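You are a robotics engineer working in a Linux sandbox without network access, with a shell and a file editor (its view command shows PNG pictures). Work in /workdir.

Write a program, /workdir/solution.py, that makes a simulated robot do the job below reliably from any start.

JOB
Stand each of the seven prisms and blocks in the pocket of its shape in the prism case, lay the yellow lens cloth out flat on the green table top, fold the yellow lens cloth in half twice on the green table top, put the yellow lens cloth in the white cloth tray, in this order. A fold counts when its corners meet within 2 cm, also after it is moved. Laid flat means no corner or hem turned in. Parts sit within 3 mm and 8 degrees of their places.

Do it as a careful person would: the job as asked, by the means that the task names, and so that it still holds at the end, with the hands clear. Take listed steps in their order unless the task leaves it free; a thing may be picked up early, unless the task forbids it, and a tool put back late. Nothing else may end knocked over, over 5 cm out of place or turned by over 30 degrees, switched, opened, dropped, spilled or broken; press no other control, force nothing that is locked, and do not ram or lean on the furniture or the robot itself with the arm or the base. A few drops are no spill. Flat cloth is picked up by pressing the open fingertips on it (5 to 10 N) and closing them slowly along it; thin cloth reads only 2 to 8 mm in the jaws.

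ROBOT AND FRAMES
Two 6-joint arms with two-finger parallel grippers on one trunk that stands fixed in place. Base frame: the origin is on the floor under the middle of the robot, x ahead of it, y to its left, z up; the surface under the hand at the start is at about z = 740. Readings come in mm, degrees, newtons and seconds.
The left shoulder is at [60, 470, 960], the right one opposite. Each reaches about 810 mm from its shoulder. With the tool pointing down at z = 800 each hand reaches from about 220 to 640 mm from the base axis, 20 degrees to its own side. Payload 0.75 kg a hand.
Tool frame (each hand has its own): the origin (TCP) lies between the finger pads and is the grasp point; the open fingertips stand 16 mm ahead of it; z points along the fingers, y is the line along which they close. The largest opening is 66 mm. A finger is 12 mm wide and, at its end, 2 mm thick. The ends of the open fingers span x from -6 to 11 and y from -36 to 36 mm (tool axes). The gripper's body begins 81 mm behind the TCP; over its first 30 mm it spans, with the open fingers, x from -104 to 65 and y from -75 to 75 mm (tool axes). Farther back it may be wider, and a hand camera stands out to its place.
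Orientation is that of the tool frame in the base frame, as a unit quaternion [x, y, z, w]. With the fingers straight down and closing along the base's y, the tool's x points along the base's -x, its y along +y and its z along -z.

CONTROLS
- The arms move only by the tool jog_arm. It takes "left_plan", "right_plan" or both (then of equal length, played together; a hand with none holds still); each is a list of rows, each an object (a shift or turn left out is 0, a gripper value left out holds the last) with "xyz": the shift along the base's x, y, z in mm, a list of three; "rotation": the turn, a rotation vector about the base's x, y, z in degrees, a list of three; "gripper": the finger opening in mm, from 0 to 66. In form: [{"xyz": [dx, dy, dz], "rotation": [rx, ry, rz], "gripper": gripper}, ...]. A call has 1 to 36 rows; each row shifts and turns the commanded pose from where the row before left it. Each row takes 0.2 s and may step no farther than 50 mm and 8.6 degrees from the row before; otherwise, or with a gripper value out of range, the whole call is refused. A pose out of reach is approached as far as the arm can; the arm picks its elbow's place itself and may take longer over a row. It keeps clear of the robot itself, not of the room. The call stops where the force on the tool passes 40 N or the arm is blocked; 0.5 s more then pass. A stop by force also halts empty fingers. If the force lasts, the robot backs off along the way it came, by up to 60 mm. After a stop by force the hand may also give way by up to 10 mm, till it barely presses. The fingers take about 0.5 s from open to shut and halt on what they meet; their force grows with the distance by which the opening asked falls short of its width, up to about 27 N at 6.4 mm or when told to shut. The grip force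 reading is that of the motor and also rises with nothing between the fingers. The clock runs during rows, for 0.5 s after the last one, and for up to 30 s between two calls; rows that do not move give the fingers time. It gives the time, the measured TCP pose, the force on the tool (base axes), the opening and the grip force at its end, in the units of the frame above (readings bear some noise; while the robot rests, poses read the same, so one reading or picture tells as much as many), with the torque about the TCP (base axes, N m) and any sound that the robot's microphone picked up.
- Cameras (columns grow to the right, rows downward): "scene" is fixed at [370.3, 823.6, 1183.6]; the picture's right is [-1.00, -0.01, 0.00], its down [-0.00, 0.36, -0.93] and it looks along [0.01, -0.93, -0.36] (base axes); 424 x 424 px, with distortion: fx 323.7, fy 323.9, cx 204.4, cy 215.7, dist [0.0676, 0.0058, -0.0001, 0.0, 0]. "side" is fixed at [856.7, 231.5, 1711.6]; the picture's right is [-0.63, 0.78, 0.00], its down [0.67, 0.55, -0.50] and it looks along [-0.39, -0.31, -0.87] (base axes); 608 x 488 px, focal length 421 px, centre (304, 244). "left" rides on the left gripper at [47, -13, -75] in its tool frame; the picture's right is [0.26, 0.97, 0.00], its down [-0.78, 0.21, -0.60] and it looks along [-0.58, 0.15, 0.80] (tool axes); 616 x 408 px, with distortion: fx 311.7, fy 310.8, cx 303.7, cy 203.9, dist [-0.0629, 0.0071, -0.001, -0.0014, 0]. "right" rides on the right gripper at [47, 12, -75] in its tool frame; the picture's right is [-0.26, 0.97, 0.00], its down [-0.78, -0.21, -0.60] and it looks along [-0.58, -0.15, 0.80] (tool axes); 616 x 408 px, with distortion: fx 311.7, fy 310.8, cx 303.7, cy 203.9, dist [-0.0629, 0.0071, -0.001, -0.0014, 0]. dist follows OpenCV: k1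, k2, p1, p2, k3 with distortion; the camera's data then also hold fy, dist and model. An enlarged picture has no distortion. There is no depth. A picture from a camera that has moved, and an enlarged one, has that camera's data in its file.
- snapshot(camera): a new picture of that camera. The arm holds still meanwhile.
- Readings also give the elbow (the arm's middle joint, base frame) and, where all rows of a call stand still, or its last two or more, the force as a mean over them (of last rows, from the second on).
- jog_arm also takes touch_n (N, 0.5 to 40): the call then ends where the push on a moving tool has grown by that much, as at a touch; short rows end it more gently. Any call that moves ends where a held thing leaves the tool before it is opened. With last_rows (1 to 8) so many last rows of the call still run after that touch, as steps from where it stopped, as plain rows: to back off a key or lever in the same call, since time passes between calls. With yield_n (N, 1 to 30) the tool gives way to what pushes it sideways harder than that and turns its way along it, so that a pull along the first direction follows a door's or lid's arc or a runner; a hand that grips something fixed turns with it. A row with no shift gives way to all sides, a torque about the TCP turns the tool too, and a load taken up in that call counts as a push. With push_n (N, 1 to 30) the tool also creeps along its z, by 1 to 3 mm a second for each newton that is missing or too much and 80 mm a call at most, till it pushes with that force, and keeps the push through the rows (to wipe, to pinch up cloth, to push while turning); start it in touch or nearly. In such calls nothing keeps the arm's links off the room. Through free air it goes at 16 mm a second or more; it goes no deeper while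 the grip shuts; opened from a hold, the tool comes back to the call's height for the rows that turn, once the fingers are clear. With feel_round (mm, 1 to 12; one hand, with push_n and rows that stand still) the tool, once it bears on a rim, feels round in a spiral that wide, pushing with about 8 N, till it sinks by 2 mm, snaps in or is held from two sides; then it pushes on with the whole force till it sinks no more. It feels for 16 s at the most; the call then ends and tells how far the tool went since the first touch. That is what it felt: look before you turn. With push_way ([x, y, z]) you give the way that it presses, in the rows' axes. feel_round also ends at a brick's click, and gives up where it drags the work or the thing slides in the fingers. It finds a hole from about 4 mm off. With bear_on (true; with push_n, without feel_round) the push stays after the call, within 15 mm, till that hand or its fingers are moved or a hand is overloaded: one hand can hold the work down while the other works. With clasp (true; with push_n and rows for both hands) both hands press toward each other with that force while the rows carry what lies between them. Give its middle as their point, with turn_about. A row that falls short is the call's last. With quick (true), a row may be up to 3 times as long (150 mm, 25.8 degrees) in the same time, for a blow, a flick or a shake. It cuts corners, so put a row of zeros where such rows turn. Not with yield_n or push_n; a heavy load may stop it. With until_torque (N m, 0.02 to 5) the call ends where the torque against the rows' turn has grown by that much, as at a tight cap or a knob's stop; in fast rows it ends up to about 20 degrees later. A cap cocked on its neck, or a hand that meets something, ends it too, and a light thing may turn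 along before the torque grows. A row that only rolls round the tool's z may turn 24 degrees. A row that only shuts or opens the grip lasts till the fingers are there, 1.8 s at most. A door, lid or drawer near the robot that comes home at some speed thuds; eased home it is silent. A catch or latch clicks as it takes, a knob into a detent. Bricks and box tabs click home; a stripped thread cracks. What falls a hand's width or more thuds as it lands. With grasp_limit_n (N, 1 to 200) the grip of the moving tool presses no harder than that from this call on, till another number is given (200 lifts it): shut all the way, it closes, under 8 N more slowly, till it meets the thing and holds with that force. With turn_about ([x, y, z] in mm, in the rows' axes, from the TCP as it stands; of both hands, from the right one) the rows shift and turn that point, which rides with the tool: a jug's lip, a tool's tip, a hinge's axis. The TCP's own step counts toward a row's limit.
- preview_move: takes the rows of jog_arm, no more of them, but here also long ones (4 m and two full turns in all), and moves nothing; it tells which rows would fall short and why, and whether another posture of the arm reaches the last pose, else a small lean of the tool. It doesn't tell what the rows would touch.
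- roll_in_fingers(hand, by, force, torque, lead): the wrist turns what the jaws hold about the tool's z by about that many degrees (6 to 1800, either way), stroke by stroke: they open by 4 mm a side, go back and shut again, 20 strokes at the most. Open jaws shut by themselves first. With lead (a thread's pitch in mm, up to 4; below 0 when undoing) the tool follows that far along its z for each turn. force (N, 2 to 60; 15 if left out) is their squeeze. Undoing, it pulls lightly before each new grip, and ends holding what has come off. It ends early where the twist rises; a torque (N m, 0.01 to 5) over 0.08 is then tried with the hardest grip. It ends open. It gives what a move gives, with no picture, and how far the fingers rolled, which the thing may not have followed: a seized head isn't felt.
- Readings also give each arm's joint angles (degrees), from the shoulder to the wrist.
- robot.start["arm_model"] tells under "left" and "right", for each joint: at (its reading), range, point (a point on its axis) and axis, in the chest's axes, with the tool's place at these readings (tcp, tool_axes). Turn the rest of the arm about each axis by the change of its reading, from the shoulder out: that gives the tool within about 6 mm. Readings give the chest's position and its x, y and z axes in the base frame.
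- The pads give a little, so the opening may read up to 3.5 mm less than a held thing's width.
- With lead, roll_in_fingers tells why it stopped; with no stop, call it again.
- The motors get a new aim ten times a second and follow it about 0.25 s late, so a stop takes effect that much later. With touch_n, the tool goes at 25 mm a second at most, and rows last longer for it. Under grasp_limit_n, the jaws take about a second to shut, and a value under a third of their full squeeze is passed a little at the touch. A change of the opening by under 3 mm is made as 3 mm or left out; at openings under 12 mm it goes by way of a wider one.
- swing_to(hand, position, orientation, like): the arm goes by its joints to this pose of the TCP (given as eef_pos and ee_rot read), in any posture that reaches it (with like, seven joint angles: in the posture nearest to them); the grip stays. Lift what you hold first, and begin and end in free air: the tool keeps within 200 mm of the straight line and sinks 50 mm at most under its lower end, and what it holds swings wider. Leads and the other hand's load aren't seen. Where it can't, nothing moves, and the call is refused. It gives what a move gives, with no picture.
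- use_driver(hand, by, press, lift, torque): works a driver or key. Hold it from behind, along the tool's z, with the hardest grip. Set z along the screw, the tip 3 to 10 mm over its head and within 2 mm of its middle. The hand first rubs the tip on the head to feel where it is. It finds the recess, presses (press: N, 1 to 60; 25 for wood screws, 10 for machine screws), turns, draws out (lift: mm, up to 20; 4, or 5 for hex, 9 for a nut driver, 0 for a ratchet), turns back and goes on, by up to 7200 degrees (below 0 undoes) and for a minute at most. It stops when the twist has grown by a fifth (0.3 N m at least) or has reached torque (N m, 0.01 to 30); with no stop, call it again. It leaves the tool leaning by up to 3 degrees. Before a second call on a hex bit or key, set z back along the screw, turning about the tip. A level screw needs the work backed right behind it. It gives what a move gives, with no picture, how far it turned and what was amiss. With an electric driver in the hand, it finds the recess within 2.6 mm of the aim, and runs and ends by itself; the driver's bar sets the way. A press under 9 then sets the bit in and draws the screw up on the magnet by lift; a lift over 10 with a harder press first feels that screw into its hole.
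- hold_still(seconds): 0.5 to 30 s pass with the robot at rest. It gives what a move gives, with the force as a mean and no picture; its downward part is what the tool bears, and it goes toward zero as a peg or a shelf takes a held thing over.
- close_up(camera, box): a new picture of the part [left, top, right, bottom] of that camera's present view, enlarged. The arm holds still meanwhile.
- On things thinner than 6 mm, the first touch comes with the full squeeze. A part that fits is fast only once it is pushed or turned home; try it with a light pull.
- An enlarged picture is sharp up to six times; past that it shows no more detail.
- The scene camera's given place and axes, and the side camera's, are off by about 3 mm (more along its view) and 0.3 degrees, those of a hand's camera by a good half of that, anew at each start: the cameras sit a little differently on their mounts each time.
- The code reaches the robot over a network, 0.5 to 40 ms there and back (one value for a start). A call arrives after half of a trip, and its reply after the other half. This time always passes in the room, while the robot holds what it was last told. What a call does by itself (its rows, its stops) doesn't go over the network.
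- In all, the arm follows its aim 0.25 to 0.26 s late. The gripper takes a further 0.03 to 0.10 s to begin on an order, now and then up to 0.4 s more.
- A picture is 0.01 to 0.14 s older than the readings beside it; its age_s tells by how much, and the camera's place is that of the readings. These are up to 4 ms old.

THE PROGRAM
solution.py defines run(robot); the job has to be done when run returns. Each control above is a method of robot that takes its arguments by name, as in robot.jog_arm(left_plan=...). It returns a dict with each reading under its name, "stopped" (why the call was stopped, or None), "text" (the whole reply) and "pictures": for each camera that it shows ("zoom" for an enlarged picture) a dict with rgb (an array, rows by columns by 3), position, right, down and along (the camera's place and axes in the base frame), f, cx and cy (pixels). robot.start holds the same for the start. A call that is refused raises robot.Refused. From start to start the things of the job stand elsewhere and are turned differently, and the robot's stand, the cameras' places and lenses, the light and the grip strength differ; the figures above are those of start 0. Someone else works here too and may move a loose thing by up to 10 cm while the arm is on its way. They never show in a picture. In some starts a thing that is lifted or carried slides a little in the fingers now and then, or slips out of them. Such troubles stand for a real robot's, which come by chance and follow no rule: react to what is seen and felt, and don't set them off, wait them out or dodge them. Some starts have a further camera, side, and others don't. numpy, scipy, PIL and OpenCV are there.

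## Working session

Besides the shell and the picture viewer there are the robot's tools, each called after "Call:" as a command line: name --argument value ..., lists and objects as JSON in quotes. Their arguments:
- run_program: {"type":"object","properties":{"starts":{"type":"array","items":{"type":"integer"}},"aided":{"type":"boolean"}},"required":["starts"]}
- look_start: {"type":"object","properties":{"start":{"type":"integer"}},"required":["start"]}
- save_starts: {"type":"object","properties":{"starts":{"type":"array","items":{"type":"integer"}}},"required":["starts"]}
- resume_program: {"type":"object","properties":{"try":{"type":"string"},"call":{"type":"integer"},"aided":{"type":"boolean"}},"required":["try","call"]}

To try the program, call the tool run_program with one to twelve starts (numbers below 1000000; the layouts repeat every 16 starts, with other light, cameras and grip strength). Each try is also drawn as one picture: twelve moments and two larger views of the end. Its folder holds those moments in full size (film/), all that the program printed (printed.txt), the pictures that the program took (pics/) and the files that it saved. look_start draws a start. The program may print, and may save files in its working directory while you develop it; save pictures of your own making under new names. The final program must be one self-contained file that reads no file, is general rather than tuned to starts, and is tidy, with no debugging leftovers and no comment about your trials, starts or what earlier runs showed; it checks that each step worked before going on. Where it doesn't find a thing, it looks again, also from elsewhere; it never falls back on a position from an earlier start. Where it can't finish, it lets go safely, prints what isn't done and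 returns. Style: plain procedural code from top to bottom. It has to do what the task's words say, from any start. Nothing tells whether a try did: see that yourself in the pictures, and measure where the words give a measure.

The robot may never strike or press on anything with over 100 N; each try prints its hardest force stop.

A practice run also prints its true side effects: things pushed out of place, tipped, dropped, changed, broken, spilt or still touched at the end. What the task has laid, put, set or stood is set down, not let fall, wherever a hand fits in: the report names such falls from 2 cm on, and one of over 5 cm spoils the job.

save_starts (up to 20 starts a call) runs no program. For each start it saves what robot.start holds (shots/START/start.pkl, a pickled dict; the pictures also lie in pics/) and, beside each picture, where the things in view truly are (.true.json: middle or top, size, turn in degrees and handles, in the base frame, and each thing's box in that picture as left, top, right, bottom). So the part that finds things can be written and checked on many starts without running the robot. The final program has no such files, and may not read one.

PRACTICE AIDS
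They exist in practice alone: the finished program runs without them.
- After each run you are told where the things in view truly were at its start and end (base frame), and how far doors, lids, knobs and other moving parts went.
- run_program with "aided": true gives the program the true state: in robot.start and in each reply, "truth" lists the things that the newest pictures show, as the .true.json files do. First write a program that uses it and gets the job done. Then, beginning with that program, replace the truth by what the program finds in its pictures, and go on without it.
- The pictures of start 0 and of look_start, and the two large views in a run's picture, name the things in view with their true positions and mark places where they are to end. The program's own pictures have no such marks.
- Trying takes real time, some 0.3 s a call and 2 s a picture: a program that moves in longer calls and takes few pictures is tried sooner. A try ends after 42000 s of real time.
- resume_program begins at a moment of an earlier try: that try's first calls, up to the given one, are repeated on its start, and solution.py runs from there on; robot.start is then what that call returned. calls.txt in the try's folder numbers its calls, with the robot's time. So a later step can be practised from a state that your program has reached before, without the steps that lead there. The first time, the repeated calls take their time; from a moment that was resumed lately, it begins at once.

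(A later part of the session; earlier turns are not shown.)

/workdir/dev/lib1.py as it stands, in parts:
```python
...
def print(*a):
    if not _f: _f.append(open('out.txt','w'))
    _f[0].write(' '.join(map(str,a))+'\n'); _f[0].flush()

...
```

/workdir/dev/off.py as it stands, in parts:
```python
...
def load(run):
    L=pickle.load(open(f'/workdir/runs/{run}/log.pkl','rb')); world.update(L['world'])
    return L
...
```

```bash
cd /workdir && cat src/87_folds.py src/88_job.py
```

```text
# ---------------------------------------------------------------- folding the cloth

# The way of a corner that is folded over: its advance and its height, as shares of the whole distance.
ARCH = [(0.03, 0.09), (0.14, 0.2), (0.32, 0.31), (0.52, 0.35), (0.7, 0.31), (0.83, 0.215), (0.915, 0.135), (0.995, 0.07),
        (1.01, 0.0)]
# How far beside its target a corner of one ply or two is set. This shares out what the outer layer loses on its
# way round the second crease.
ALLOWANCE = {1: (2.0, 4.0, 0.0), 2: (2.0, -2.0, 0.0)}


def see_quadrangle():
    """The cloth's outline and its quadrangle, seen from above; two times None if there is none."""
    outline = see_cloth()
    return outline, None if outline is None else quadrangle(outline, 0.0)


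def measures(quad, outline, depth, length):
    """Tells whether the cloth is a rectangle of about this depth, ahead of the robot, and this length."""
    excess = sides_of(quad) - [depth, length, depth, length]
    stray = shape_of(outline, [{"at": corner} for corner in quad])[1]
    log("MEASURES", sides_of(quad).round(), round(stray))
    return excess.min() > -22.0 and excess.max() < 18.0 and stray < 14.0 + 0.03 * length


def bite_of(way):
    """Where the fingertips hold the cloth, in the frame of the pinched corner."""
    return apply(inverse(frame_of(way["corner"])), way.get("touch", pinch_point(way["corner"], 25.0)))


def arch(way):
    """Poses that carry a pinched corner over and set it on its target. On the way the hand tilts outward and changes
    its lean."""
    corner, target, (tilt, lean), bite = way["corner"], way["target"], way["turn"], bite_of(way)
    off = closing_way(corner, way["yaw"]) - corner["inward"]
    first, last = apply(frame_of(corner), bite), apply(frame_of(target), bite * [1, -1, 1]) + ALLOWANCE[corner["plies"]]
    spin, poses = wrap(target["inward"] - corner["inward"] + 180.0) - 2 * off, []
    for t, (x, z) in zip(np.linspace(0.0, 1.0, len(ARCH)), ARCH):
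        R = turn(2, t * spin) @ way["pose"][1] @ turn(1, t * (way["lean"] - lean))
        R = to_matrix(t * t * tilt * bearing(target["inward"] - off - 90.0)) @ R
        poses.append((first + x * (last - first) + (z * np.linalg.norm(last - first) + 8.0 + 6.0 * abs(R[2, 0])) * UP - R @ TIP, R))
    return poses


def corner_stances(hand, corner, facing):
    """Stances for pinching a corner along its bisector, at best with the camera looking toward the heading `facing`."""
    return pinch_stances(hand, corner, lambda yaw: 0.5 * abs(closing_way(corner, yaw) - corner["inward"])
                         + 25.0 * (abs(wrap(yaw - facing)) > 90.0))


def landing(hand, way):
    """A stance on a corner, with the best way for the hand to set that corner on its target; None if there is none."""
    turns, points = itertools.product((30, 15, 0), (0, 15, 30, 40, 47)), things()
    for cost, tilt, lean in sorted((0.2 * abs(lean - way["lean"]) - 0.3 * tilt, tilt, lean) for tilt, lean in turns):
        poses = arch(dict(way, turn=(tilt, lean)))
        if apply(poses[-1], BODY_CORNERS)[:, 2].min() > TABLE_Z + 14.0 and clearance(poses[-1], 24.0, points) > 8.0:
            away = shifted(poses[-1], 20.0 * UP - 18.0 * bearing(way["target"]["inward"]))
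            track = straight_track(hand, poses + [away], way["q"], 1)
            if track is not None:
                return dict(way, cost=way["cost"] + cost + min(effort(hand, poses[-1])[1], 60.0), turn=(tilt, lean),
                            end={"q": track[-2], "pose": poses[-1], "gape": 24.0})
    return None


def folding_stances(near, far):
    """Stances of both hands on the near corners from which they can set them on the far ones; None if there are none."""
    options = {}
    for hand in HANDS:
        ways = (landing(hand, dict(way, target=far[hand]))
                for way in corner_stances(hand, near[hand], 90.0 * ACROSS[hand])[:12])
        options[hand] = sorted(filter(None, ways), key=lambda way: way["cost"])
    return next((ways for ways in joint_stances(options) if apart({hand: way["end"] for hand, way in ways.items()}) > 15.0), None)


def leave_corners(corners):
    """Open the fingers on corners that have been set down, and lift them off outward, clear of the layers below."""
    move({hand: [shifted(tool(hand), 8.0 * abs(tool(hand)[1][2, 1]) * UP)] for hand in corners}, 2.0)
    set_grips({hand: 16.0 for hand in corners}, 3)
    ways = {}
    for hand, corner in corners.items():
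        pose, out = tool(hand), -bearing(corner["inward"])
        options = [[shifted(pose, shift) for shift in (6.0 * UP + 0.6 * far * out, 20.0 * UP + far * out, 40.0 * UP + far * out - 15.0 * pose[1][:, 2])]
                   for far in (18.0, 9.0, 0.0, -9.0)]
        ways[hand] = next((way for way in options if straight_track(hand, way) is not None), options[-1])
    move(ways, 6.0)


def left_lying(hand, way):
    """Raise a pinched corner and look under it. Gives the corner of a layer that has stayed on the table, or None."""
    aside = 28.0 * bearing(way["corner"]["inward"]) - (4.0 + 0.7 * way["lean"]) * bearing(way["yaw"])
    convey({hand: [shifted(tool(hand), 48.0 * UP + aside)]}, 10.0)
    probe("under", [hand])
    return find_tip(hand, way["corner"], 38.0)


def take_all_layers(chosen, attempt):
    """Pinch the cloth at these stances. Where the right hand misses a layer, it lays what it has got on that layer's
    corner, and the hands let go. Tells whether they hold all layers."""
    if not pinch(chosen, attempt):
        return False
    pose, corner = tool("right"), chosen["right"]["corner"]
    lying = left_lying("right", chosen["right"])
    log("  lying", lying and apply(inverse(frame_of(corner)), lifted(lying["at"], TABLE_Z)).round())
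    rel("under", {"right": corner})
    if lying is None:
        return True
    convey({"right": [shifted(pose, lifted(lying["at"] - corner["at"], z)) for z in (20.0, 7.0)]}, 8.0)
    release(chosen)
    tread({"right": lying})
    return False


def take_aim(hand, way):
    """The way of a held corner, with its target where the hand's camera shows it."""
    seen = find_tip(hand, way["target"], 40.0, 3.0 * way["corner"]["plies"] - 1.0)
    log("  aim", hand, seen and (seen["at"] - way["target"]["at"]).round(), seen and seen["plain"])
    return seen and seen["plain"] and landing(hand, dict(way, target=seen)) or way


def set_on_targets(chosen):
    """Take aim from just above, set held corners on their targets and let go. Gives the targets, or None."""
    chosen = {hand: take_aim(hand, way) for hand, way in chosen.items()}
    stage("aimed", chosen)
    if not convey({hand: arch(way)[-2:] for hand, way in chosen.items()}, 10.0):
        return None
    settle({hand: arch(way)[-1] for hand, way in chosen.items()}, 1.5, 2)
    stage("landed", chosen)
    targets = {hand: way["target"] for hand, way in chosen.items()}
    leave_corners(targets)
    stage("left", chosen)
    return targets


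def fold_over(corners, plies, attempt):
    """Lay the cloth's near corners on its far ones. Of two plies, the open corner is set down last, as the other hand
    may shift the cloth. Tells whether the hands got through."""
    near = {hand: dict(corner, plies=plies) for hand, corner in zip(HANDS, corners[1:3])}
    chosen = folding_stances(near, dict(zip(HANDS, corners[0::3])))
    log(" fold", chosen and {h[0]: (round(w["yaw"]), w["lean"], w["turn"], round(w["cost"])) for h, w in chosen.items()})
    if chosen is None or not (pinch(chosen) if plies == 1 else take_all_layers(chosen, attempt)):
        return False
    if not convey({hand: arch(way)[:6] for hand, way in chosen.items()}):
        return False
    chosen = {hand: take_aim(hand, way) for hand, way in chosen.items()}
    stage("first", chosen)
    if not convey({hand: arch(way)[6:-1] for hand, way in chosen.items()}, 10.0):
        return False
    for hands in [HANDS] if plies == 1 else [["left"], ["right"]]:
        targets = set_on_targets({hand: chosen[hand] for hand in hands})
        if targets is None:
            return False
    if plies == 2:
        smooth(targets["right"])
    world["cloth"] = lifted((corners[0]["at"] + corners[3]["at"]) / 2 - [CLOTH_SIDE / 4, 0.0], TABLE_Z)
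    return True


def corner_spreads(corner):
    """How far apart the layers' tips lie at a corner of the folded cloth, as the right hand's camera shows them from
    low down and from higher up."""
    step_aside(["left"])
    spreads, middle = [], pinch_point(corner, 18.0) + 5.0 * UP
    handy = np.sign(wrap(heading(middle - world["right"]["shoulder"]) - corner["inward"]))
    for side, distance in ((40.0, 120.0), (5.0, 45.0)):
        options = [(middle + 35.0 * UP - back * bearing(sight), sight + 10.0, lean, 2.0 * abs(off) + abs(back + 1.5 * lean - distance))
                   for back, off, lean in itertools.product((110, 90, 72, 56), (0, -12, 12, 24, 36), (-15, 0, 15, 30))
                   for sight in [corner["inward"] + handy * (side + off)]]
        ways = [way for way in stances("right", options, 66.0) if way["pose"][0][0] > 205.0]
        if ways and swing("right", ways[0]["q"], TABLE_Z + 45.0, grip=66.0):
            view = look("right", box_corners(middle, [36, 36, 5]))
            tips = np.cross(layer_tips(view, corner), unit(middle - view["pose"][0]))
            spreads.append(pdist(tips).max(initial=0.0))
            probe("spread", (side, corner, len(tips), spreads[-1:]))
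    return spreads


def towing_turns(points, out):
    """By how much a packet has turned at each point of the way along which its corner, pointing along `out`, is towed."""
    tail, headings = points[0] - 90.0 * bearing(out), []
    for point in points:
        headings.append(heading(point - tail))
        tail = point - 90.0 * bearing(headings[-1])
    return np.unwrap(wrap(np.array(headings) - out), period=360.0)


def stow(quad, attempt):
    """Pinch the packet at its closed corner, where all layers are joined, and tow it over the rim into the tray. The
    farther it has to turn, the more its tail lags, so the sooner it is set down. Tells whether the hand got through."""
    corner = dict(corner_of(quad, quad, 1), plies=2)
    round_turn = pinch_point(corner, 33.0) + [[0, 0, 12], [-40, 0, 14], [-80, -30, 14], [-105, -80, 14], [-112, -140, 14]]
    over_rim = apply(world["tray"], [[-75, 185, 14], [-75, 155, 48], [-75, 100, 54], [-68, 22, 50], [-45, -38, 44],
                                     [0, -60, 36], [44, -61, 26], [44, -61, 10]])
    ahead = world["tray"][1][:, 0]
    points = np.concatenate([round_turn, over_rim - (4.0 + 0.45 * heading(ahead)) * ahead])
    turns = towing_turns(points, corner["inward"] + 180.0)
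    ways = pinch_stances("right", corner, lambda yaw: 0.5 * abs(wrap(yaw + 110.0)))
    ways = sorted((way for way in ways if way["q"][5] > 0.0), key=lambda way: way["cost"] + 0.4 * abs(way["lean"]))
    step_aside(["left"])
    log(" stow", ways and (round(ways[0]["yaw"]), ways[0]["lean"], round(ways[0]["cost"])), turns.round())
    if not ways or not pinch({"right": ways[0]}, attempt):
        return False
    yaws = ways[0]["yaw"] + 0.96 * turns
    world["cloth"] = world["tray"][0]
    for part in (slice(0, 2), slice(2, 6), slice(6, 9), slice(9, 12), slice(12, None)):
        if not lead({"right": points[part]}, {"right": yaws[part]}, 12.0):
            return False
        probe("down", [])
        result("tow")
    release(["right"])
    probe("let go", ["right"])
    return True


def see_tray():
    """Find the tray anew, where it was or elsewhere. Tells whether it was found."""
    views = []
    for spot in (world["tray"][0], (420, -250), (420, -500), (420, 30)):
        views += watch(spot)
        found = find_tray(views)
        if found:
            world["tray"] = found
            return True
    return False


def shift_tray(travel):
    """Push the tray along the table and look where it has got to."""
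    step_aside(["left"])
    push_tray(travel)
    world["tray"] = shifted(world["tray"], travel)
    see_tray()
    log("tray", world["tray"][0], heading(world["tray"][1][:, 0]))


def restore_tray():
    """Push the tray back to where it stood. Tells whether it stands there."""
    see_tray()
    for _ in range(3):
        travel = world["tray's home"] - world["tray"][0]
        if abs(travel[1]) > 15.0:
            shift_tray(travel)
    return np.linalg.norm(world["tray's home"] - world["tray"][0]) < 45.0


def clear_place():
    """Push the tray aside and choose a place for the flat cloth. Tells whether the tray was found."""
    views = watch((420, -350)) + watch((420, 30))
    cloth, green, seen = chart(views)
    world.update(tray=find_tray(views), cloth=MAP[cloth].mean(axis=0) if cloth.any() else np.array([580.0, -300.0, TABLE_Z]))
    if world["tray"] is None:
        world["tray"] = np.array([420.0, -400.0, TABLE_Z]), np.eye(3)
        if not see_tray():
            return False
    vacated = region_of(rectangle(world["tray"], TRAY_SIDE + 50.0, TRAY_SIDE + 50.0))
    room = depth_in(ndimage.binary_closing(green | cloth | vacated | ~seen, np.ones((3, 3))))
    on_table = (green | cloth)[150:450, :70].sum(axis=0) > 0.3 * seen[150:450, :70].sum(axis=0)
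    world.update({"place": choose_place(room), "edge": MAP[0, :70, 0][~on_table].max(initial=150.0) + 3.0, "tray's home": world["tray"][0]})
    log("edge", world["edge"])
    log("place", world["place"][0], heading(world["place"][1][:, 0]), "tray", world["tray"][0], heading(world["tray"][1][:, 0]))
    make_room()
    return True


def make_room():
    """Push the tray to the right of the cloth's place, if it does not stand there."""
    border = world["place"][0][1] - CLOTH_SIDE / 2 - 155.0
    for _ in range(3):
        x, excess = world["tray"][0][0], rectangle(world["tray"], TRAY_SIDE, TRAY_SIDE)[:, 1].max() - border
        if excess > 12.0:
            shift_tray(np.array([np.clip(x, 370.0, 420.0) - x, -excess, 0.0]))


def bring(goal, width):
    """Slide the cloth to a point, square to the robot and with its long sides pointing ahead. Gives its quadrangle there,
    or None if it has not got its full depth and this width then."""
    for attempt in range(5):
        outline, quad = see_quadrangle()
        if outline is None:
            return None
        here, (depth, across, _, _) = pose_of(quad), sides_of(quad)
        there, off = (goal, turn(2, -90.0 * (across > 1.3 * depth))), here[0] - goal
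        near = -15.0 < off[0] < 22.0 and abs(off[1]) < 24.0 and reach_to("left", quad[0]) < 706.0
        if attempt == 4 or (near and gap(here, there)[1] < 9.0):
            break
        if width == CLOTH_SIDE:
            draw(here, there)
        else:
            spots, halfway = np.outer([1, -1], (-40.0, 90.0) if across > depth else (0.0, 52.0)), blend(here, there, 0.5)
            if not slide(here, there, spots) and slide(here, halfway, spots):
                slide(halfway, there, spots)
    return quad if measures(quad, outline, CLOTH_SIDE, width) else None


def fold(goal, plies):
    """Fold the cloth in half at a point of the table. Tells whether it has half its depth then."""
    for attempt in range(4):
        quad = bring(goal, CLOTH_SIDE / plies)
        result("brought")
        checkpoint("brought%d" % plies)
        if quad is None:
            return False
        if fold_over([corner_of(quad, quad, k) for k in range(4)], plies, attempt):
            break
        if any(map(has_cloth, HANDS)):
            return False
    outline, quad = see_quadrangle()
    return outline is not None and measures(quad, outline, CLOTH_SIDE / 2, CLOTH_SIDE / plies)


def second_fold(within):
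    """Turn the cloth that is folded once, smooth its open corners and fold it again. Tells whether its corners meet
    within about a distance, before and after."""
    goal = np.array([400.0, min(world["place"][0][1] + 70.0, -100.0), TABLE_Z])
    quad = bring(goal, CLOTH_SIDE / 2)
    if quad is None:
        return False
    smooth(corner_of(quad, quad, 2), [skim])
    smooth(corner_of(quad, quad, 3))
    checkpoint("smooth strip")
    return corners_meet((3, 2), CLOTH_SIDE, within + 1.0) and fold(goal, 2) and corners_meet((3,), CLOTH_SIDE / 2, within + 1.0)


def corners_meet(open_ones, depth, within):
    """Tells whether the folded cloth has this depth, and its layers' tips meet within a distance at the first of its
    open corners. Of four layers, the uppermost must not hide all others; what the tray's rim may hide is allowed for."""
    (outline, quad), world["open corners"] = see_quadrangle(), []
    result({(3,): "fold2", (1,): "stowed", (3, 2): "strip"}[open_ones])
    if outline is None or not measures(quad, outline, depth, CLOTH_SIDE / 2):
        return False
    corners = [dict(corner_of(outline, quad, k), doubt=k) for k in open_ones]
    shown = [spread for spread in corner_spreads(corners[0]) if spread > 1.8] or [0.0 if depth == CLOTH_SIDE else np.inf]
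    from_rim = abs(map_at(depth_in(tray_region()), quad)[open_ones[0]])
    log("RIM", from_rim)
    if np.mean(shown) + np.clip(17.0 - from_rim, 0.0, 7.0) <= within:
        return True
    world["open corners"] = corners
    return False


def stow_packet():
    """Put the folded cloth in the tray. Tells whether it is seen to lie within the rim."""
    see_tray()
    make_room()
    for attempt in range(2):
        outline, quad = see_quadrangle()
        if outline is None or not measures(quad, outline, CLOTH_SIDE / 2, CLOTH_SIDE / 2):
            break
        if stow(quad, attempt):
            outline = see_cloth() if see_tray() else None
            log("  in tray", map_at(depth_in(tray_region()), outline).min())
            return outline is not None and map_at(depth_in(tray_region()), outline).min() > -10.0
        if has_cloth("right"):
            break
    return False


def fold_and_stow(within):
    """One go at the cloth, from whatever state it is in, with its corners to meet within a distance. Gives the number
    of steps that are done: laying it flat, folding it and putting it in the tray."""
    if not spread_cloth():
        return 0
    result("flat")
    checkpoint("flat")
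    if not (fold(world["place"][0], 1) and second_fold(within)):
        return 1
    checkpoint("packet")
    if not stow_packet():
        return 2
    return 3 if corners_meet((1,), CLOTH_SIDE / 2, within) else 1
```

```bash
cd /workdir && python3 dev/r2.py 120 | head -6 | cut -c1-250;  python3 dev/r2.py 118 119 | head -6 | cut -c1-250; cat > dev/s1.py <<'E'
import glob,sys,json,re,numpy as np
from scipy.spatial.distance import pdist
np.set_printoptions(linewidth=220,suppress=True)
for r in sorted(sum((glob.glob('/workdir/runs/%s*'%p) for p in sys.argv[1:]),[])):
    S={}
    for l in open(r+'/out.txt'):
        m=re.search(r'STAGE (\w+) 2 (\w+) (.*)',l)
        if m:
            d=json.loads(m[3]); S[m[1]+m[2]]=(np.array(d[0]),d[1])
        m=re.search(r'RES fold2 max (\d+)',l)
        if m and 'leftr' in S:
            T0=S['firstlr'][0]; o=np.argsort(T0[:,2]); b,t=o[:2],o[2:]
            f=lambda k:(S[k][0][t].mean(0)-S[k][0][b].mean(0))[:2].round().astype(int)
            B=lambda k:S[k][0][b].mean(0)[:2]
            tip=lambda k:np.array(S[k][1]['right'][0])
            print(r[-3:],m[1],'| bot move',(B('aimedr')-B('firstlr')).round(),(B('leftr')-B('aimedr')).round(),'aimerr',(S['firstlr'][1]['right'][1]-B('firstlr')).round(),(S['aimedr'][1]['right'][1]-B('aimedr')).round(),
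              '| top-bot aimed',f('aimedr'),'landed',f('landedr'),'left',f('leftr'),'| tip-target',(tip('landedr')[:2]-S['aimedr'][1]['right'][1]).round(),'top-tip',(S['landedr'][0][t].mean(0)-tip('landedr')).round())
            S={}
E
python3 dev/s1.py 120
```

```text
15
bottom pair med [ 1.  -0.6  1. ] mad [4.4 3.5 0. ]  in strip med [0. 0. 4.] mad [4.4 3.  5.9]
top pair med [-0.7  0.5  3. ] mad [8.3 4.5 4.4]  in strip med [-2. -2. -1.] mad [7.4 5.9 3. ]
landing med [-0.5  8.5  6.5] mad [8.9 4.9 2.2]
first 0.25 25.786303098462557 later 0.7272727272727273 17.74823934929885
now 0.6 0.26666666666666666 no landing error 0.8666666666666667 0.6666666666666666
64
bottom pair med [ 3.9 -1.9  1. ] mad [4.3 3.1 1.5]  in strip med [3. 2. 3.] mad [4.4 4.4 4.4]
top pair med [-1.3  2.4  5. ] mad [5.7 5.9 5.9]  in strip med [-7. -3. -5.] mad [5.9 5.9 7.4]
landing med [-1.   0.4  6.5] mad [7.5 6.3 3.7]
first 0.65 17.421103628716686 later 0.5909090909090909 19.492981155101106
now 0.609375 0.359375 no landing error 0.875 0.578125
166 16 | bot move [6. 9.] [2. 2.] aimerr [-0. -4.] [-3. -8.] | top-bot aimed [-30  10] landed [-24  13] left [-18   8] | tip-target [-17.  27.] top-tip [-3. -2.  3.]
166 13 | bot move [14. 16.] [-3. -0.] aimerr [ 0. -5.] [ 0. -8.] | top-bot aimed [-28  -2] landed [-13  11] left [-4 -2] | tip-target [-19.  23.] top-tip [ 5. -3. 10.]
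169 28 | bot move [16.  3.] [ 0. -2.] aimerr [ 0. -4.] [-7. -9.] | top-bot aimed [-37   8] landed [-26   9] left [-10  -6] | tip-target [-16.  25.] top-tip [-4. -7.  3.]
169 30 | bot move [ 6. -4.] [-4. -2.] aimerr [  0. -12.] [  0. -11.] | top-bot aimed [-18  12] landed [-11  10] left [-2  0] | tip-target [-18.  24.] top-tip [ 5. -2. 10.]
170 29 | bot move [-4. -2.] [-6. -4.] aimerr [ -2. -12.] [ -2. -14.] | top-bot aimed [-13   4] landed [-13   4] left [  0 -12] | tip-target [-17.  23.] top-tip [ 2. -8. 17.]
170 18 | bot move [18. 14.] [-3. -2.] aimerr [ -3. -10.] [-15. -16.] | top-bot aimed [-35  -2] landed [-28   6] left [-12  -8] | tip-target [-18.  22.] top-tip [ 4. -0. 11.]
171 26 | bot move [ 0. -2.] [-4. -6.] aimerr [-2. -7.] [-2. -8.] | top-bot aimed [-10  31] landed [-6 26] left [ 6 20] | tip-target [-13.  26.] top-tip [7. 6. 3.]
172 17 | bot move [ 2. -5.] [ 2. -2.] aimerr [  2. -10.] [  2. -12.] | top-bot aimed [-26  18] landed [-22  12] left [-8 -8] | tip-target [-20.  26.] top-tip [-3. -3.  7.]
172 19 | bot move [ 5. -2.] [-2. -2.] aimerr [ 8. -3.] [ 9. -2.] | top-bot aimed [-22  12] landed [-12  16] left [5 2] | tip-target [-14.  28.] top-tip [-10. -10.  13.]
173 14 | bot move [  8. -13.] [ 3. -3.] aimerr [-3. -1.] [1. 2.] | top-bot aimed [-27  28] landed [-19  18] left [-11   8] | tip-target [-16.  23.] top-tip [ 1. -9.  7.]
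173 14 | bot move [ 1. -1.] [0. 0.] aimerr [2. 0.] [-0. -0.] | top-bot aimed [-18  24] landed [-16  22] left [-12  16] | tip-target [-18.  25.] top-tip [ 2. -3.  7.]
174 12 | bot move [18. 14.] [-6. -8.] aimerr [ 3. -2.] [-8. -7.] | top-bot aimed [-34  -4] landed [-19  11] left [-2 -5] | tip-target [-18.  23.] top-tip [  0. -12.  15.]
175 24 | bot move [16. 14.] [ 2. -1.] aimerr [-3.  1.] [-20.  -6.] | top-bot aimed [-37   3] landed [-37  14] left [-22  -1] | tip-target [-19.  22.] top-tip [ 4. -3.  1.]
175 28 | bot move [-6. -8.] [-14. -10.] aimerr [-1.  3.] [4. 6.] | top-bot aimed [-10  31] landed [-2 35] left [ 4 20] | tip-target [-18.  22.] top-tip [ 1. -1. -1.]
177 18 | bot move [12. -2.] [ 7. -3.] aimerr [ 4. -6.] [ 2. -5.] | top-bot aimed [-26  24] landed [-22  28] left [-10  10] | tip-target [-18.  25.] top-tip [0. 6. 2.]
```

```bash
cd /workdir && cat dev/al.py; cat dev/off.py | head -30; python3 - <<'E'
import pickle,numpy as np
P=pickle.load(open('/workdir/dev/f2.pkl','rb'))
print(len(P))
E
python3 dev/r2.py 120 >/dev/null; python3 - <<'E'
import pickle,numpy as np
np.set_printoptions(linewidth=200,suppress=True)
P=pickle.load(open('/workdir/dev/f2.pkl','rb'))
for p in P: print(p['run'],p['cyc'],round(p['D']),p['X'][1:].round().astype(int).tolist())
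E
```

```text
exec(open('/workdir/dev/off.py').read())
P=[]
for r in sorted(sum((glob.glob('/workdir/runs/%s*'%p) for p in sys.argv[1:]),[])):
    L=pickle.load(open(r+'/log.pkl','rb')); low=None; cur=None
    for v in L['views']:
        tag=v.get('result')
        if not tag: continue
        T=np.array(v['truth']['yellow lens cloth']['own_corners'])
        if tag=='brought' and pdist(T).min()>200:
            o=np.argsort(-T[:,0]); f=sorted(o[:2],key=lambda k:-T[k,1]); n=sorted(o[2:],key=lambda k:-T[k,1]); low=[f[0],n[0],n[1],f[1]]
        elif low and tag in('fold2','stowed') and pdist(T).max()<45:
            h=heading(T.mean(0)-np.array(v['truth']['yellow lens cloth']['centre'])); A=np.array([bearing(h+45),bearing(h-45),UP])
            P.append((tag,(T[low]-T[low[0]])@A.T,T[low,2]-740))
for tag in('fold2','stowed'):
    X=np.array([p for t,p,z in P if t==tag]); Z=np.array([z for t,p,z in P if t==tag]); print(tag,len(X)); print('median',np.median(X,0).round(1).tolist()); print('sd',X.std(0).round(1).tolist()); print(Z.round().astype(int).tolist())
X=np.array([p for t,p,z in P if t=='fold2']); R=[]
for a,b,c,d in itertools.product(range(-2,7),range(-5,4),range(-9,2),range(-3,6)):
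    S=np.array([[0,0,0],[b,a,0],[c-b,a+d,0],[c,d,0]]); D=np.array([pdist(x+S).max() for x in X]); R.append((np.mean(np.minimum(D,24)),np.mean(D<=20),np.mean(D<=17),a,b,c,d))
print([r for r in R if r[3:]==(0,0,0,0)])
for r in sorted(R)[:5]: print(np.round(r,2))
import glob,pickle,sys,time,json
import os; os.path.exists("/workdir/v/a.png") and os.remove("/workdir/v/a.png")
exec(''.join(open(f).read() for f in sorted(glob.glob('/workdir/src/*.py'))))
np.set_printoptions(precision=2,suppress=True,linewidth=200)
class Fake:
    def __init__(s,n): s.start=pickle.load(open(f'/workdir/shots/{n%16}/start.pkl','rb'))
def truth0(n): return {t['name']:t for t in json.load(open(f'/workdir/shots/{n%16}/pics/000_side.true.json'))['things']}
def load(run):
    L=pickle.load(open(f'/workdir/runs/{run}/log.pkl','rb')); world.update(L['world'])
    return L
def dec(v): return dict(v,rgb=cv2.imdecode(v['rgb'],1).astype(np.float32))
def show(ims,cols,w=None,fn='/workdir/v/a.png'):
    ims=[np.clip(i,0,255).astype(np.uint8) for i in ims]; ims=[np.dstack([i]*3) if i.ndim==2 else i for i in ims]
    w=w or 1800//cols; h=int(w*ims[0].shape[0]/ims[0].shape[1]); o=[]
    for im in ims:
        s=min(w/im.shape[1],h/im.shape[0]); im=cv2.resize(im,None,fx=s,fy=s,interpolation=cv2.INTER_AREA)[:h,:w]; b=np.zeros((h,w,3),np.uint8); b[:im.shape[0],:im.shape[1]]=im; o.append(b)
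    while len(o)%cols: o.append(np.zeros((h,w,3),np.uint8))
    cv2.imwrite(fn,np.vstack([np.hstack(o[i:i+cols]) for i in range(0,len(o),cols)])[:,:,::-1])
def draw_prism(im,view,name,pose,col=(255,0,0)):
    fr=wire_frame(name,1.5); w=edges_in_sight(fr,apply(inverse(pose),view['pose'][0]))
    for p in project(view,apply(pose,fr[0][w>0])): cv2.circle(im,(int(p[0]*8),int(p[1]*8)),6,col,-1,cv2.LINE_AA,3)
    return im
def u8(v): return np.ascontiguousarray(np.clip(v['rgb'],0,255).astype(np.uint8))
66
166 2 16 [[8, -3, 1], [0, 9, 0], [3, 5, 14]]
166 3 13 [[1, 0, 7], [-2, 7, 7], [-7, 7, 8]]
169 1 28 [[-4, 6, 1], [-5, 20, 9], [-15, 23, 2]]
169 3 30 [[-1, 26, 1], [-3, 15, 5], [3, 28, 11]]
170 1 29 [[6, -6, 0], [5, 12, 0], [27, 11, 0]]
170 4 18 [[-1, -2, 1], [-7, 15, 2], [-8, 10, 5]]
171 4 26 [[4, -1, 1], [19, 7, 6], [24, -4, 8]]
172 2 17 [[-2, 0, 1], [4, 11, 0], [1, 12, 11]]
172 3 19 [[6, 2, 1], [8, -3, 1], [9, 4, 16]]
173 2 14 [[3, 6, 0], [0, 11, 9], [-2, 7, 6]]
173 4 14 [[3, -1, 0], [-7, -6, 3], [-7, -8, 7]]
174 1 12 [[-3, 2, 0], [2, 9, 0], [-6, 10, 3]]
175 1 24 [[-3, -4, 5], [-9, 8, 10], [-17, 11, 12]]
175 2 28 [[-1, -1, 1], [14, -15, 3], [21, -7, 16]]
177 2 18 [[4, -3, 0], [5, 4, 0], [-2, 6, 15]]
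```

```bash
cd /workdir && cat src/82_stroke.py src/90_start.py
```

```text
# ---------------------------------------------------------------- sliding and smoothing the cloth

# One step of two fingertips that walk along the cloth, row by row: the hand's tilt, its advance and its opening.
FINGER_STEP = [(8, 0.0, 14), (8, 0.0, 14), (8, 4.5, 23), (8, 4.5, 23), (0, 4.5, 23), (0, 4.5, 23),
               (-8, 4.5, 23), (-8, 4.5, 23), (-8, 9.0, 14), (-8, 9.0, 14), (0, 9.0, 14)]


def lift_off(hands):
    move({hand: [shifted(tool(hand), 40.0 * UP)] for hand in hands}, 10.0)
    if any(map(has_cloth, hands)):
        set_grips({hand: 30.0 for hand in hands})


def rows_through(poses):
    return [{"xyz": (b[0] - a[0]).round(3).tolist(), "rotation": to_rotvec(b[1] @ a[1].T).round(3).tolist()}
            for a, b in zip(poses, poses[1:])]


def rocked(pose, rotvec):
    """A pose turned about its fingertips."""
    R = to_matrix(rotvec) @ pose[1]
    return pose[0] + (pose[1] - R) @ TIP, R


def come_down(chosen):
    """Bring the hands over their stances and set them down gently."""
    def poses(height):
        return {hand: shifted(way["pose"], height * UP) for hand, way in chosen.items()}

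    over = {hand: posture_for(hand, pose, 0.0) for hand, pose in poses(45.0).items()}
    swing_all({hand: q for hand, q in over.items() if q is not None}, TABLE_Z + 45.0, max(way["gape"] for way in chosen.values()))
    settle(poses(10.0), 1.5, 2)
    move({hand: [pose] for hand, pose in poses(0.0).items()}, 4.0)


def riding_stances(hand, frames, yaws, gape):
    """Stances on the origin of the first of some frames, from which a hand can go along with it to the others."""
    ways = stances(hand, [(frames[0][0] + 2.0 * UP, yaw, lean, 2.0 * k)
                          for k, yaw in enumerate(yaws) for lean in (-30, -15, 0, 15, 30, 40, 47)], gape)
    points = things()
    for way in ways:
        way["own"] = compose(inverse(frames[0]), way["pose"])
        for pose in [shifted(way["pose"], 45.0 * UP)] + [shifted(compose(frame, way["own"]), -4.0 * UP) for frame in frames[1:]]:
            way["cost"] += effort(hand, pose)[1] if clearance(pose, gape, points) > 5.0 else np.inf
    return sorted((way for way in ways if way["cost"] < np.inf), key=lambda way: way["cost"])


def slide(first, last, spots, spread=3.0):
    """Slide the cloth from one pose to another, with the fingertips of the left and the right hand on two spots of it,
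    each drawing it outward by `spread`. Tells whether they reach that far."""
    count = min(int(np.max(np.divide([*gap(first, last), spread], (8.0, 3.5, 3.0)))) + 1, 33)
    spots, frames, options = np.c_[spots, [0.0, 0.0]], {}, {}
    for hand, spot in zip(HANDS, spots):
        taut = spread * unit(spot - spots.mean(axis=0))
        frames[hand] = [compose(blend(first, last, t), (spot + t * taut, np.eye(3))) for t in np.linspace(0.0, 1.0, count + 1)]
        stages = [frames[hand][k] for k in (0, count // 2, count)]
        outward = heading(first[1] @ stages[1][1].T @ (stages[1][0] - world[hand]["shoulder"]))
        options[hand] = riding_stances(hand, stages, outward + 20.0 * np.array([0, -1, 1, -2, 2, -3, 3, -4, 4]), 50.0)
    chosen = next(joint_stances(options), None)
    if chosen is None:
        log("NO SLIDE", first[0], last[0], spots[0], {h: len(w) for h, w in options.items()})
        return False
    come_down(chosen)
    rub({hand: rows_through([compose(frame, way["own"]) for frame in frames[hand]]) for hand, way in chosen.items()}, 2.0)
    probe("slid", [])
    world["cloth"] = last[0]
    lift_off(HANDS)
    return True


def draw(first, last):
    """Draw the open cloth from one pose to another by its leading part, as pushing would wrinkle it."""
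    lead = np.clip(4.0 * (last[0] - first[0]) @ first[1][:, 0], max(-65.0, 235.0 - last[0][0]), 85.0)
    return any(slide(first, last, [(share * lead, 105.0), (share * lead, -105.0)]) for share in (1.0, 0.7, 0.3))


def swivel(first, angle, radius=120.0):
    """Turn the open cloth on its place, in two stages."""
    place, spot = world["place"], radius * bearing(90.0 - angle / 4)[:2]
    return all(slide(pose, (place[0], turn(2, 0.53 * angle)), [spot, -spot], 6.0) for pose in (first, place))


def tauten(quad):
    """Draw the open cloth's sides apart where it is narrowest, which levels a ridge between them."""
    pose, (_, near, _, far) = pose_of(quad), sides_of(quad)
    ahead, spread = np.clip(5.0 * (near - far), -70.0, 85.0), (CLOTH_SIDE - min(near, far)) / 2 + 5.0
    return any(slide(pose, pose, [(x, 100.0), (x, -100.0)], spread) for x in (ahead, ahead / 2, 0.0))


def scrape(first):
    """Let the cloth's near hem hang over the table's edge and draw it back, which unrolls what is tucked under there."""
    place = world["place"]
    over = np.array([world["edge"] + CLOTH_SIDE / 2 - 58.0, place[0][1], TABLE_Z]), place[1]
    return draw(first, over) and draw(shifted(over, [8.0, 0.0, 0.0]), shifted(place, [15.0, 0.0, 0.0]))


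def outward_stances(hand, corner, depth):
    """Stances at a depth within a corner from which a hand's fingertips can work outward over it; the best first."""
    stages, ways = [(np.array([x, 0.0, 0.0]), turn(1, tilt)) for x, tilt in ((depth, 0), (depth, 8), (depth, -8), (14, 8), (14, -8))], []
    for off in (0.0, -12.0, 12.0, -24.0, 24.0, -36.0, 36.0):
        frame = frame_of(dict(corner, inward=corner["inward"] + off))
        ways += [dict(way, axes=frame[1].T, cost=way["cost"] + abs(off)) for way in riding_stances(
            hand, [compose(frame, stage) for stage in stages], corner["inward"] + off + np.array([-90.0, 90.0]), 14.0)]
    return sorted(ways, key=lambda way: way["cost"])


def smoothing_stances(corners, depth):
    """Outward stances for as many of the hands as get to their corners."""
    options = {hand: outward_stances(hand, corner, depth) for hand, corner in corners.items()}
    chosen = next((ways for hands in [corners] + [[hand] for hand in corners]
                   for ways in joint_stances({hand: options[hand] for hand in hands})), {})
    log("  smooth", {h: (round(w["yaw"]), w["lean"]) for h, w in chosen.items()})
    step_aside(hand for hand in HANDS if hand not in chosen)
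    return chosen


def sweep(corners, height=2.0):
    """Unroll pinched corners: one fingertip of a hand bears on the cloth, and the other sweeps outward just above it."""
    chosen = corners and smoothing_stances(corners, 61.0)
    if not chosen:
        return
    come_down(chosen)
    gapes, rows = np.r_[14.0, 14.0, np.linspace(14.0, 64.0, 13)], {}
    for hand, way in chosen.items():
        inward, axis, _ = way["axes"]
        tilts = np.minimum(np.degrees(height / gapes), 8.0)
        poses = [shifted(rocked(way["pose"], tilt * axis), (7.0 - gape / 2) * inward) for tilt, gape in zip(tilts, gapes)]
        rows[hand] = [dict(row, gripper=float(gape)) for row, gape in zip(rows_through([way["pose"]] + poses), gapes)]
    rub(rows, 4.0)
    lift_off(chosen)


def skim(corners):
    """Sweep corners so lightly that their tips stay off the table. A later pinch gets under such a tip; a flat one it
    would crimp."""
    sweep(corners, 8.0)


def tread(corners):
    """Press corners flat: the fingertips of a hand walk outward over each, one stepping on while the other bears."""
    chosen = corners and smoothing_stances(corners, 56.0)
    if not chosen:
        return
    come_down(chosen)
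    rows = {}
    for hand, way in chosen.items():
        inward, axis, _ = way["axes"]
        rows[hand] = rows_through([way["pose"]] + [shifted(rocked(way["pose"], tilt * axis), -out * inward) for tilt, out, _ in FINGER_STEP])
        for k in (2, 8):
            rows[hand][k]["gripper"] = FINGER_STEP[k][2]
    for _ in range(2):
        rub({hand: 3 * own for hand, own in rows.items()}, 3.0)
    lift_off(chosen)


def smooth(corner, strokes=(sweep, tread)):
    """Work on a corner of several layers with the right hand, taking aim before each stroke."""
    for stroke in strokes:
        for way in smoothing_stances({"right": corner}, 56.0).values():
            over = hover_joints("right", dict(way, point=pinch_point(corner, 15.0)))
            if over is not None and swing_all({"right": over}, TABLE_Z + 45.0):
                corner = find_tip("right", corner, 35.0) or corner
            rel("before " + stroke.__name__, {"right": corner})
            stroke({"right": corner})
    rel("smoothed", {"right": corner})


def open_corners(outline, short=36.0):
    """The corners of a cloth that lies open, though maybe not flat, counter-clockwise from the far left; else None."""
    if outline is None:
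        return None
    quad = quadrangle(outline, 0.0)
    if area_of(outline) < 0.87 * CLOTH_SIDE ** 2 or np.abs(sides_of(quad) - 283.0).max() > 32.0:
        return None
    corners = [corner_of(outline, quad, k) for k in range(4)]
    log("OPEN", [(round(c["short"]), round(c["blunt"])) for c in corners], sides_of(quad).round())
    return corners if all(-12.0 < corner["short"] < short for corner in corners) else None


def is_blunt(corner, slack=0.0):
    return max(corner["blunt"] + 0.5 * corner["short"], corner["short"]) > 15.0 + slack


def doubtful_hems(blunt, short):
    """For the left, near, right and far hem: whether one of its corners is blunt or a side next to it is short."""
    return blunt | np.roll(blunt, -1) | np.roll(short, 1) | np.roll(short, -1)


def dress(corners):
    """Unroll corners of the open cloth and press them flat, but for sharp ones by which it was held."""
    spared = {hand: corner for hand, corner in corners.items() if corner["held"] and not is_blunt(corner)}
    skim(spared)
    sweep({hand: corner for hand, corner in corners.items() if is_blunt(corner)})
    tread({hand: corner for hand, corner in corners.items() if hand not in spared})


def flatten(corners, slack):
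    """Rid the open cloth of ridges and of turned-in corners and hems. Tells whether it lies flat then.

    All corners are dressed; each hem that is still in doubt is turned toward the robot, where its corners show best,
    and drawn over the table's edge. The cloth is left with a corner by which it was held at the far right, where the
    second fold will pinch it.
    """
    scraped, sharp, held = np.zeros(4, bool), np.zeros(4, bool), np.array([True, False, False, True])
    rough, taut = [(0, 3), (1, 2)], False
    for _ in range(18):
        quad = np.array([corner["at"] for corner in corners])
        blunt = np.array([is_blunt(corner, slack + 3.0) for corner in corners])
        sharp[1:3], short = ~blunt[1:3], sides_of(quad) < CLOTH_SIDE - 13.0 - slack
        doubtful = doubtful_hems(blunt & ~sharp, short)
        due = doubtful & ~scraped
        log("FLATTEN", doubtful * 1, scraped * 1, held * 1, rough)
        if rough:
            dress({hand: dict(corners[k], held=held[k])
                   for hand, k in zip(HANDS, rough.pop()) if corners[k]["short"] < 18.0 or scraped[1]})
        elif short[1::2].any() and not taut:
            tauten(quad)
            taut = True
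        elif not due.any() and (held[3] or doubtful.any()):
            return not doubtful.any()
        elif due[1]:
            scraped[1], rough = True, [(1, 2)]
            if not scrape(pose_of(quad)):
                return False
        else:
            way, taut = 1 if (due[0] and not due[2] if due.any() else held[2]) else -1, False
            scraped, sharp, held = np.roll([scraped, sharp, held], way, axis=1)
            if not swivel(pose_of(quad), 90.0 * way):
                return False
        corners = open_corners(see_cloth())
        if corners is None:
            break
    return False


# ---------------------------------------------------------------- the job

TIME_ALLOWED = 11000.0


def wake_up(robot):
    start = robot.start
    world.update(robot=robot, sightings=[], stay=0, case=None, loose={}, seated={}, missed=[],
                 lenses={camera: as_view(picture) for camera, picture in start["pictures"].items()})
    for hand in HANDS:
        shoulder = np.array(start["arm_model"][hand]["point"][1]) + [0.0, 0.0, start["chest position"][2]]
        world[hand] = {"shoulder": shoulder, "calibration": np.zeros(len(CALIBRATION_SPREAD)), "slack": np.zeros(6)}
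        world[hand]["q"] = read_joints(hand, start)
        world[hand]["mount"] = compose(inverse(tool(hand)), world["lenses"][hand]["pose"])
    take_readings(start)


def get_ready():
    """Find the case and calibrate both arms on it. Tells whether it was found."""
    if not locate_case():
        return False
    for k, hand in enumerate(HANDS):
        step_aside([HANDS[1 - k]])
        if not calibrate_arm(hand, HANDS[:k + 1]) and locate_case():
            calibrate_arm(hand, HANDS[:k + 1])
    step_aside(["right"])
    return True


def do_cloth(done):
    """Spread, fold and stow the cloth, anew where a step has failed; the check on its corners eases as time goes by."""
    if not clear_place():
        return
    checkpoint("cal")
    for _ in range(25):
        steps = fold_and_stow(16.0 + (world["readings"]["clock"] / 6500.0) ** 4)
        log("OUT", steps)
        done[1:] = [steps > k for k in range(3)]
        put_down(world["place"])
        if steps == 3 or world["readings"]["clock"] > TIME_ALLOWED:
            break
    if not restore_tray():
        print("The cloth tray does not stand where it stood.")


def clear_hands():
    """Lower what a hand still holds till it touches, let go of it and take both hands up."""
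    for hand in HANDS:
        if opening(hand) > 0.8 and world["readings"][hand + "_gripper_force"] > 4.0:
            move({hand: [shifted(tool(hand), (TABLE_Z + 8.0 - tip(hand)[2]) * UP)]}, 5.0, touch_n=15.0)
            release([hand], opening(hand) + 16.0)
        move({hand: [shifted(tool(hand), max(0.0, TABLE_Z + 70.0 - tip(hand)[2]) * UP)]}, 15.0)
    step_aside(HANDS)


def run(robot):
    steps = ("standing all prisms and blocks in their pockets", "laying the cloth out flat",
             "folding the cloth twice with its corners meeting", "putting the cloth in the tray")
    done = [False] * len(steps)
    wake_up(robot)
    try:
        if get_ready():
            checkpoint("ready")
            done[0] = stand_prisms()
            checkpoint("prisms")
            do_cloth(done)
    except robot.Refused as refusal:
        print("The robot refused a move:", refusal)
    finally:
        clear_hands()
    for step in itertools.compress(steps, np.logical_not(done)):
        print("Not done:", step)
```

```bash
cd /workdir && sed -i 's/range(-2,7),range(-5,4),range(-9,2),range(-3,6)/range(-3,4),range(-3,4),range(-5,6),range(-9,4)/' dev/al.py && python3 dev/al.py 120 2>/dev/null | tail -6; python3 dev/al.py 118 119 2>/dev/null | cut -c1-200| tail -14
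```

```text
[(np.float64(18.94289957229506), np.float64(0.6), np.float64(0.4), 0, 0, 0, 0)]
[16.76  0.67  0.47 -1.    2.    5.   -9.  ]
[16.77  0.67  0.47  0.    2.    5.   -9.  ]
[16.78  0.67  0.47 -1.    2.    5.   -8.  ]
[16.8   0.67  0.47 -2.    2.    5.   -9.  ]
[16.81  0.67  0.47  0.    2.    5.   -8.  ]
fold2 89
median [[0.0, 0.0, 0.0], [4.0, -1.8, 1.0], [3.1, -0.4, 4.0], [-0.6, 2.2, 9.0]]
sd [[0.0, 0.0, 0.0], [4.5, 6.1, 2.1], [10.1, 6.8, 4.7], [9.3, 7.3, 5.3]]
[[1, 3, 4, 10], [5, 4, 12, 13], [0, 2, 7, 2], [1, 3, 2, 16], [7, 6, 1, 6], [1, 3, 8, 18], [1, 1, 7, 8], [1, 3, 4, 12], [6, 5, 13, 15], [1, 2, 5, 13], [3, 4, 4, 11], [3, 2, 2, 19], [1, 2, 10, 17], [3, 
stowed 44
median [[0.0, 0.0, 0.0], [1.9, -3.5, 1.0], [-1.2, -0.5, 4.5], [-5.6, -1.5, 9.0]]
sd [[0.0, 0.0, 0.0], [4.3, 3.8, 2.2], [8.3, 5.5, 4.3], [7.7, 6.3, 4.7]]
[[5, 6, 8, 14], [11, 10, 16, 17], [5, 8, 12, 23], [5, 5, 12, 11], [5, 7, 7, 13], [5, 6, 9, 17], [9, 9, 9, 16], [9, 8, 7, 21], [5, 9, 17, 20], [9, 7, 6, 14], [5, 5, 5, 6], [5, 5, 13, 19], [11, 18, 16, 
[(np.float64(18.424616089137757), np.float64(0.5955056179775281), np.float64(0.3595505617977528), 0, 0, 0, 0)]
[17.95  0.64  0.38  3.   -1.    1.   -3.  ]
[17.96  0.63  0.38  3.   -2.    1.   -2.  ]
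[17.96  0.64  0.37  3.   -1.    1.   -2.  ]
[17.97  0.63  0.38  3.   -2.    0.   -2.  ]
[17.97  0.64  0.4   3.   -1.    2.   -2.  ]
```

```bash
cd /workdir && cat > dev/s2.py <<'E'
import glob,sys,re,numpy as np
for b in sys.argv[1:]:
    D=[]
    for r in sorted(glob.glob('/workdir/runs/%s*'%b)):
        L=open(r+'/out.txt').read().split('\n')
        for i,l in enumerate(L):
            if 'REL smoothed' in l and 'fold_over' in L[i+1]:
                m=[x for x in L[i:i+6] if 'MEASURES' in x]; v=[x for x in L[i:i+6] if 'verdict' in x]
                if v:
                    D.append((int(v[0].split()[-1]),'True' in v[0]))
                    if b=='120' : print(r[-3:],l.split('|r')[1],m[0].split('MEASURES')[1],v[0].split('verdict')[1])
    D=np.array(D); print(b,len(D),'P20',np.mean(D[:,0]<=20),'P16',np.mean(D[:,0]<=16),'meas ok',D[:,1].mean(),'good rejected',np.sum((D[:,0]<=20)&(D[:,1]==0)))
E
python3 dev/s2.py 118 119 120 | cut -c1-200
```

```text
118 32 P20 0.65625 P16 0.46875 meas ok 0.96875 good rejected 0
119 40 P20 0.5 P16 0.225 meas ok 0.875 good rejected 0
166  0:-5 -6 z9 1:+7 -25 z0 2:+5 -31 z0 3:-5 +2 z10  [143. 146. 143. 180.] 14  False true 37
166  0:-12 -11 z14 1:-6 -12 z0 2:-8 -20 z1 3:-13 -6 z0  [140. 148. 144. 162.] 7  True true 16
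166  0:-9 -3 z7 1:-6 -10 z7 2:-6 -9 z0 3:-6 +1 z8  [141. 147. 147. 155.] 7  True true 13
167  0:+1 -7 z0 1:-5 +5 z7 2:-8 -3 z1 3:+1 -5 z1  [142. 148. 144. 163.] 12  False true 15
167  0:-5 -19 z1 1:-4 -2 z5 2:-11 -2 z0 3:-5 -15 z3  [141. 148. 148. 163.] 11  False true 17
168  0:-6 -2 z0 1:+17 -19 z-1 2:-5 -7 z16 3:-6 -9 z12  [153. 155. 153. 174.] 22  False true 30
168  0:+3 -2 z6 1:+1 -8 z0 2:+19 -33 z4 3:+18 -27 z4  [138. 144. 149. 175.] 11  False true 35
169  0:-8 -7 z9 1:+1 -16 z1 2:+4 -23 z0 3:-5 +3 z2  [142. 148. 144. 162.] 9  True true 28
169  0:-6 +10 z4 1:+8 -22 z3 2:+8 -15 z0 3:-1 +7 z3  [144. 149. 145. 178.] 14  False true 34
169  0:-2 +7 z0 1:+14 -14 z-1 2:-6 +6 z10 3:+7 +0 z4  [151. 146. 155. 162.] 18  True true 30
170  0:+23 -13 z0 1:+25 -5 z0 2:-4 -8 z0 3:+14 +3 z0  [127. 145. 158. 163.] 11  True true 29
170  0:-3 -31 z3 1:-1 -7 z1 2:-2 -10 z19 3:-3 -27 z2  [137. 147. 154. 163.] 11  False true 27
170  0:-5 -8 z2 1:-1 -11 z5 2:+1 -23 z0 3:+3 -24 z1  [140. 150. 148. 161.] 8  True true 18
171  0:-2 -17 z5 1:-3 -10 z2 2:+16 -32 z3 3:+11 -23 z3  [139. 143. 144. 165.] 12  False true 29
171  0:-11 -4 z6 1:+5 +0 z1 2:+7 +4 z0 3:-7 -16 z8  [152. 145. 150. 151.] 13  True true 26
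172  0:+12 +3 z0 1:+12 -1 z2 2:-4 +7 z0 3:-7 -2 z5  [159. 148. 155. 162.] 18  False true 20
172  0:-7 +1 z11 1:+3 -5 z0 2:+5 -4 z1 3:-8 -2 z0  [158. 146. 142. 163.] 17  True true 17
172  0:+0 +4 z0 1:+2 -1 z0 2:-4 +3 z15 3:+5 +7 z-1  [144. 150. 151. 156.] 11  True true 19
173  0:-8 -1 z0 1:-3 -4 z0 2:-5 +3 z6 3:-9 +5 z9  [143. 145. 148. 156.] 5  True true 14
173  0:-14 +0 z0 1:-3 +4 z3 2:-2 +2 z7 3:-13 +3 z0  [137. 148. 148. 151.] 11  True true 14
174  0:+0 -3 z0 1:-4 +8 z3 2:-9 +2 z0 3:+1 +1 z0  [138. 148. 152. 156.] 8  True true 12
174  0:+16 -15 z0 1:+6 +2 z2 2:-3 +4 z0 3:+16 -17 z0  [145. 147. 144. 177.] 17  False true 28
175  0:-16 -16 z0 1:-11 -16 z5 2:-16 -4 z10 3:-13 +5 z12  [142. 142. 145. 161.] 6  True true 24
175  0:+12 +27 z1 1:+10 +27 z0 2:-6 +12 z16 3:+4 +8 z3  [154. 148. 157. 143.] 6  True true 28
175  0:-14 -4 z13 1:+5 -5 z-1 2:+1 -13 z0 3:-14 +4 z0  [136. 147. 157. 172.] 12  False true 24
176  0:+8 -25 z0 1:+8 -15 z0 2:+6 +1 z6 3:-14 -7 z0  [156. 149. 151. 178.] 25  False true 28
177  0:+7 -27 z0 1:+10 -23 z0 2:-3 +2 z12 3:-2 -16 z12  [142. 147. 146. 171.] 13  False true 33
177  0:+2 -2 z3 1:+4 +2 z3 2:+1 +9 z18 3:-3 +3 z3  [142. 145. 153. 153.] 6  True true 18
120 28 P20 0.42857142857142855 P16 0.21428571428571427 meas ok 0.5357142857142857 good rejected 3
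```

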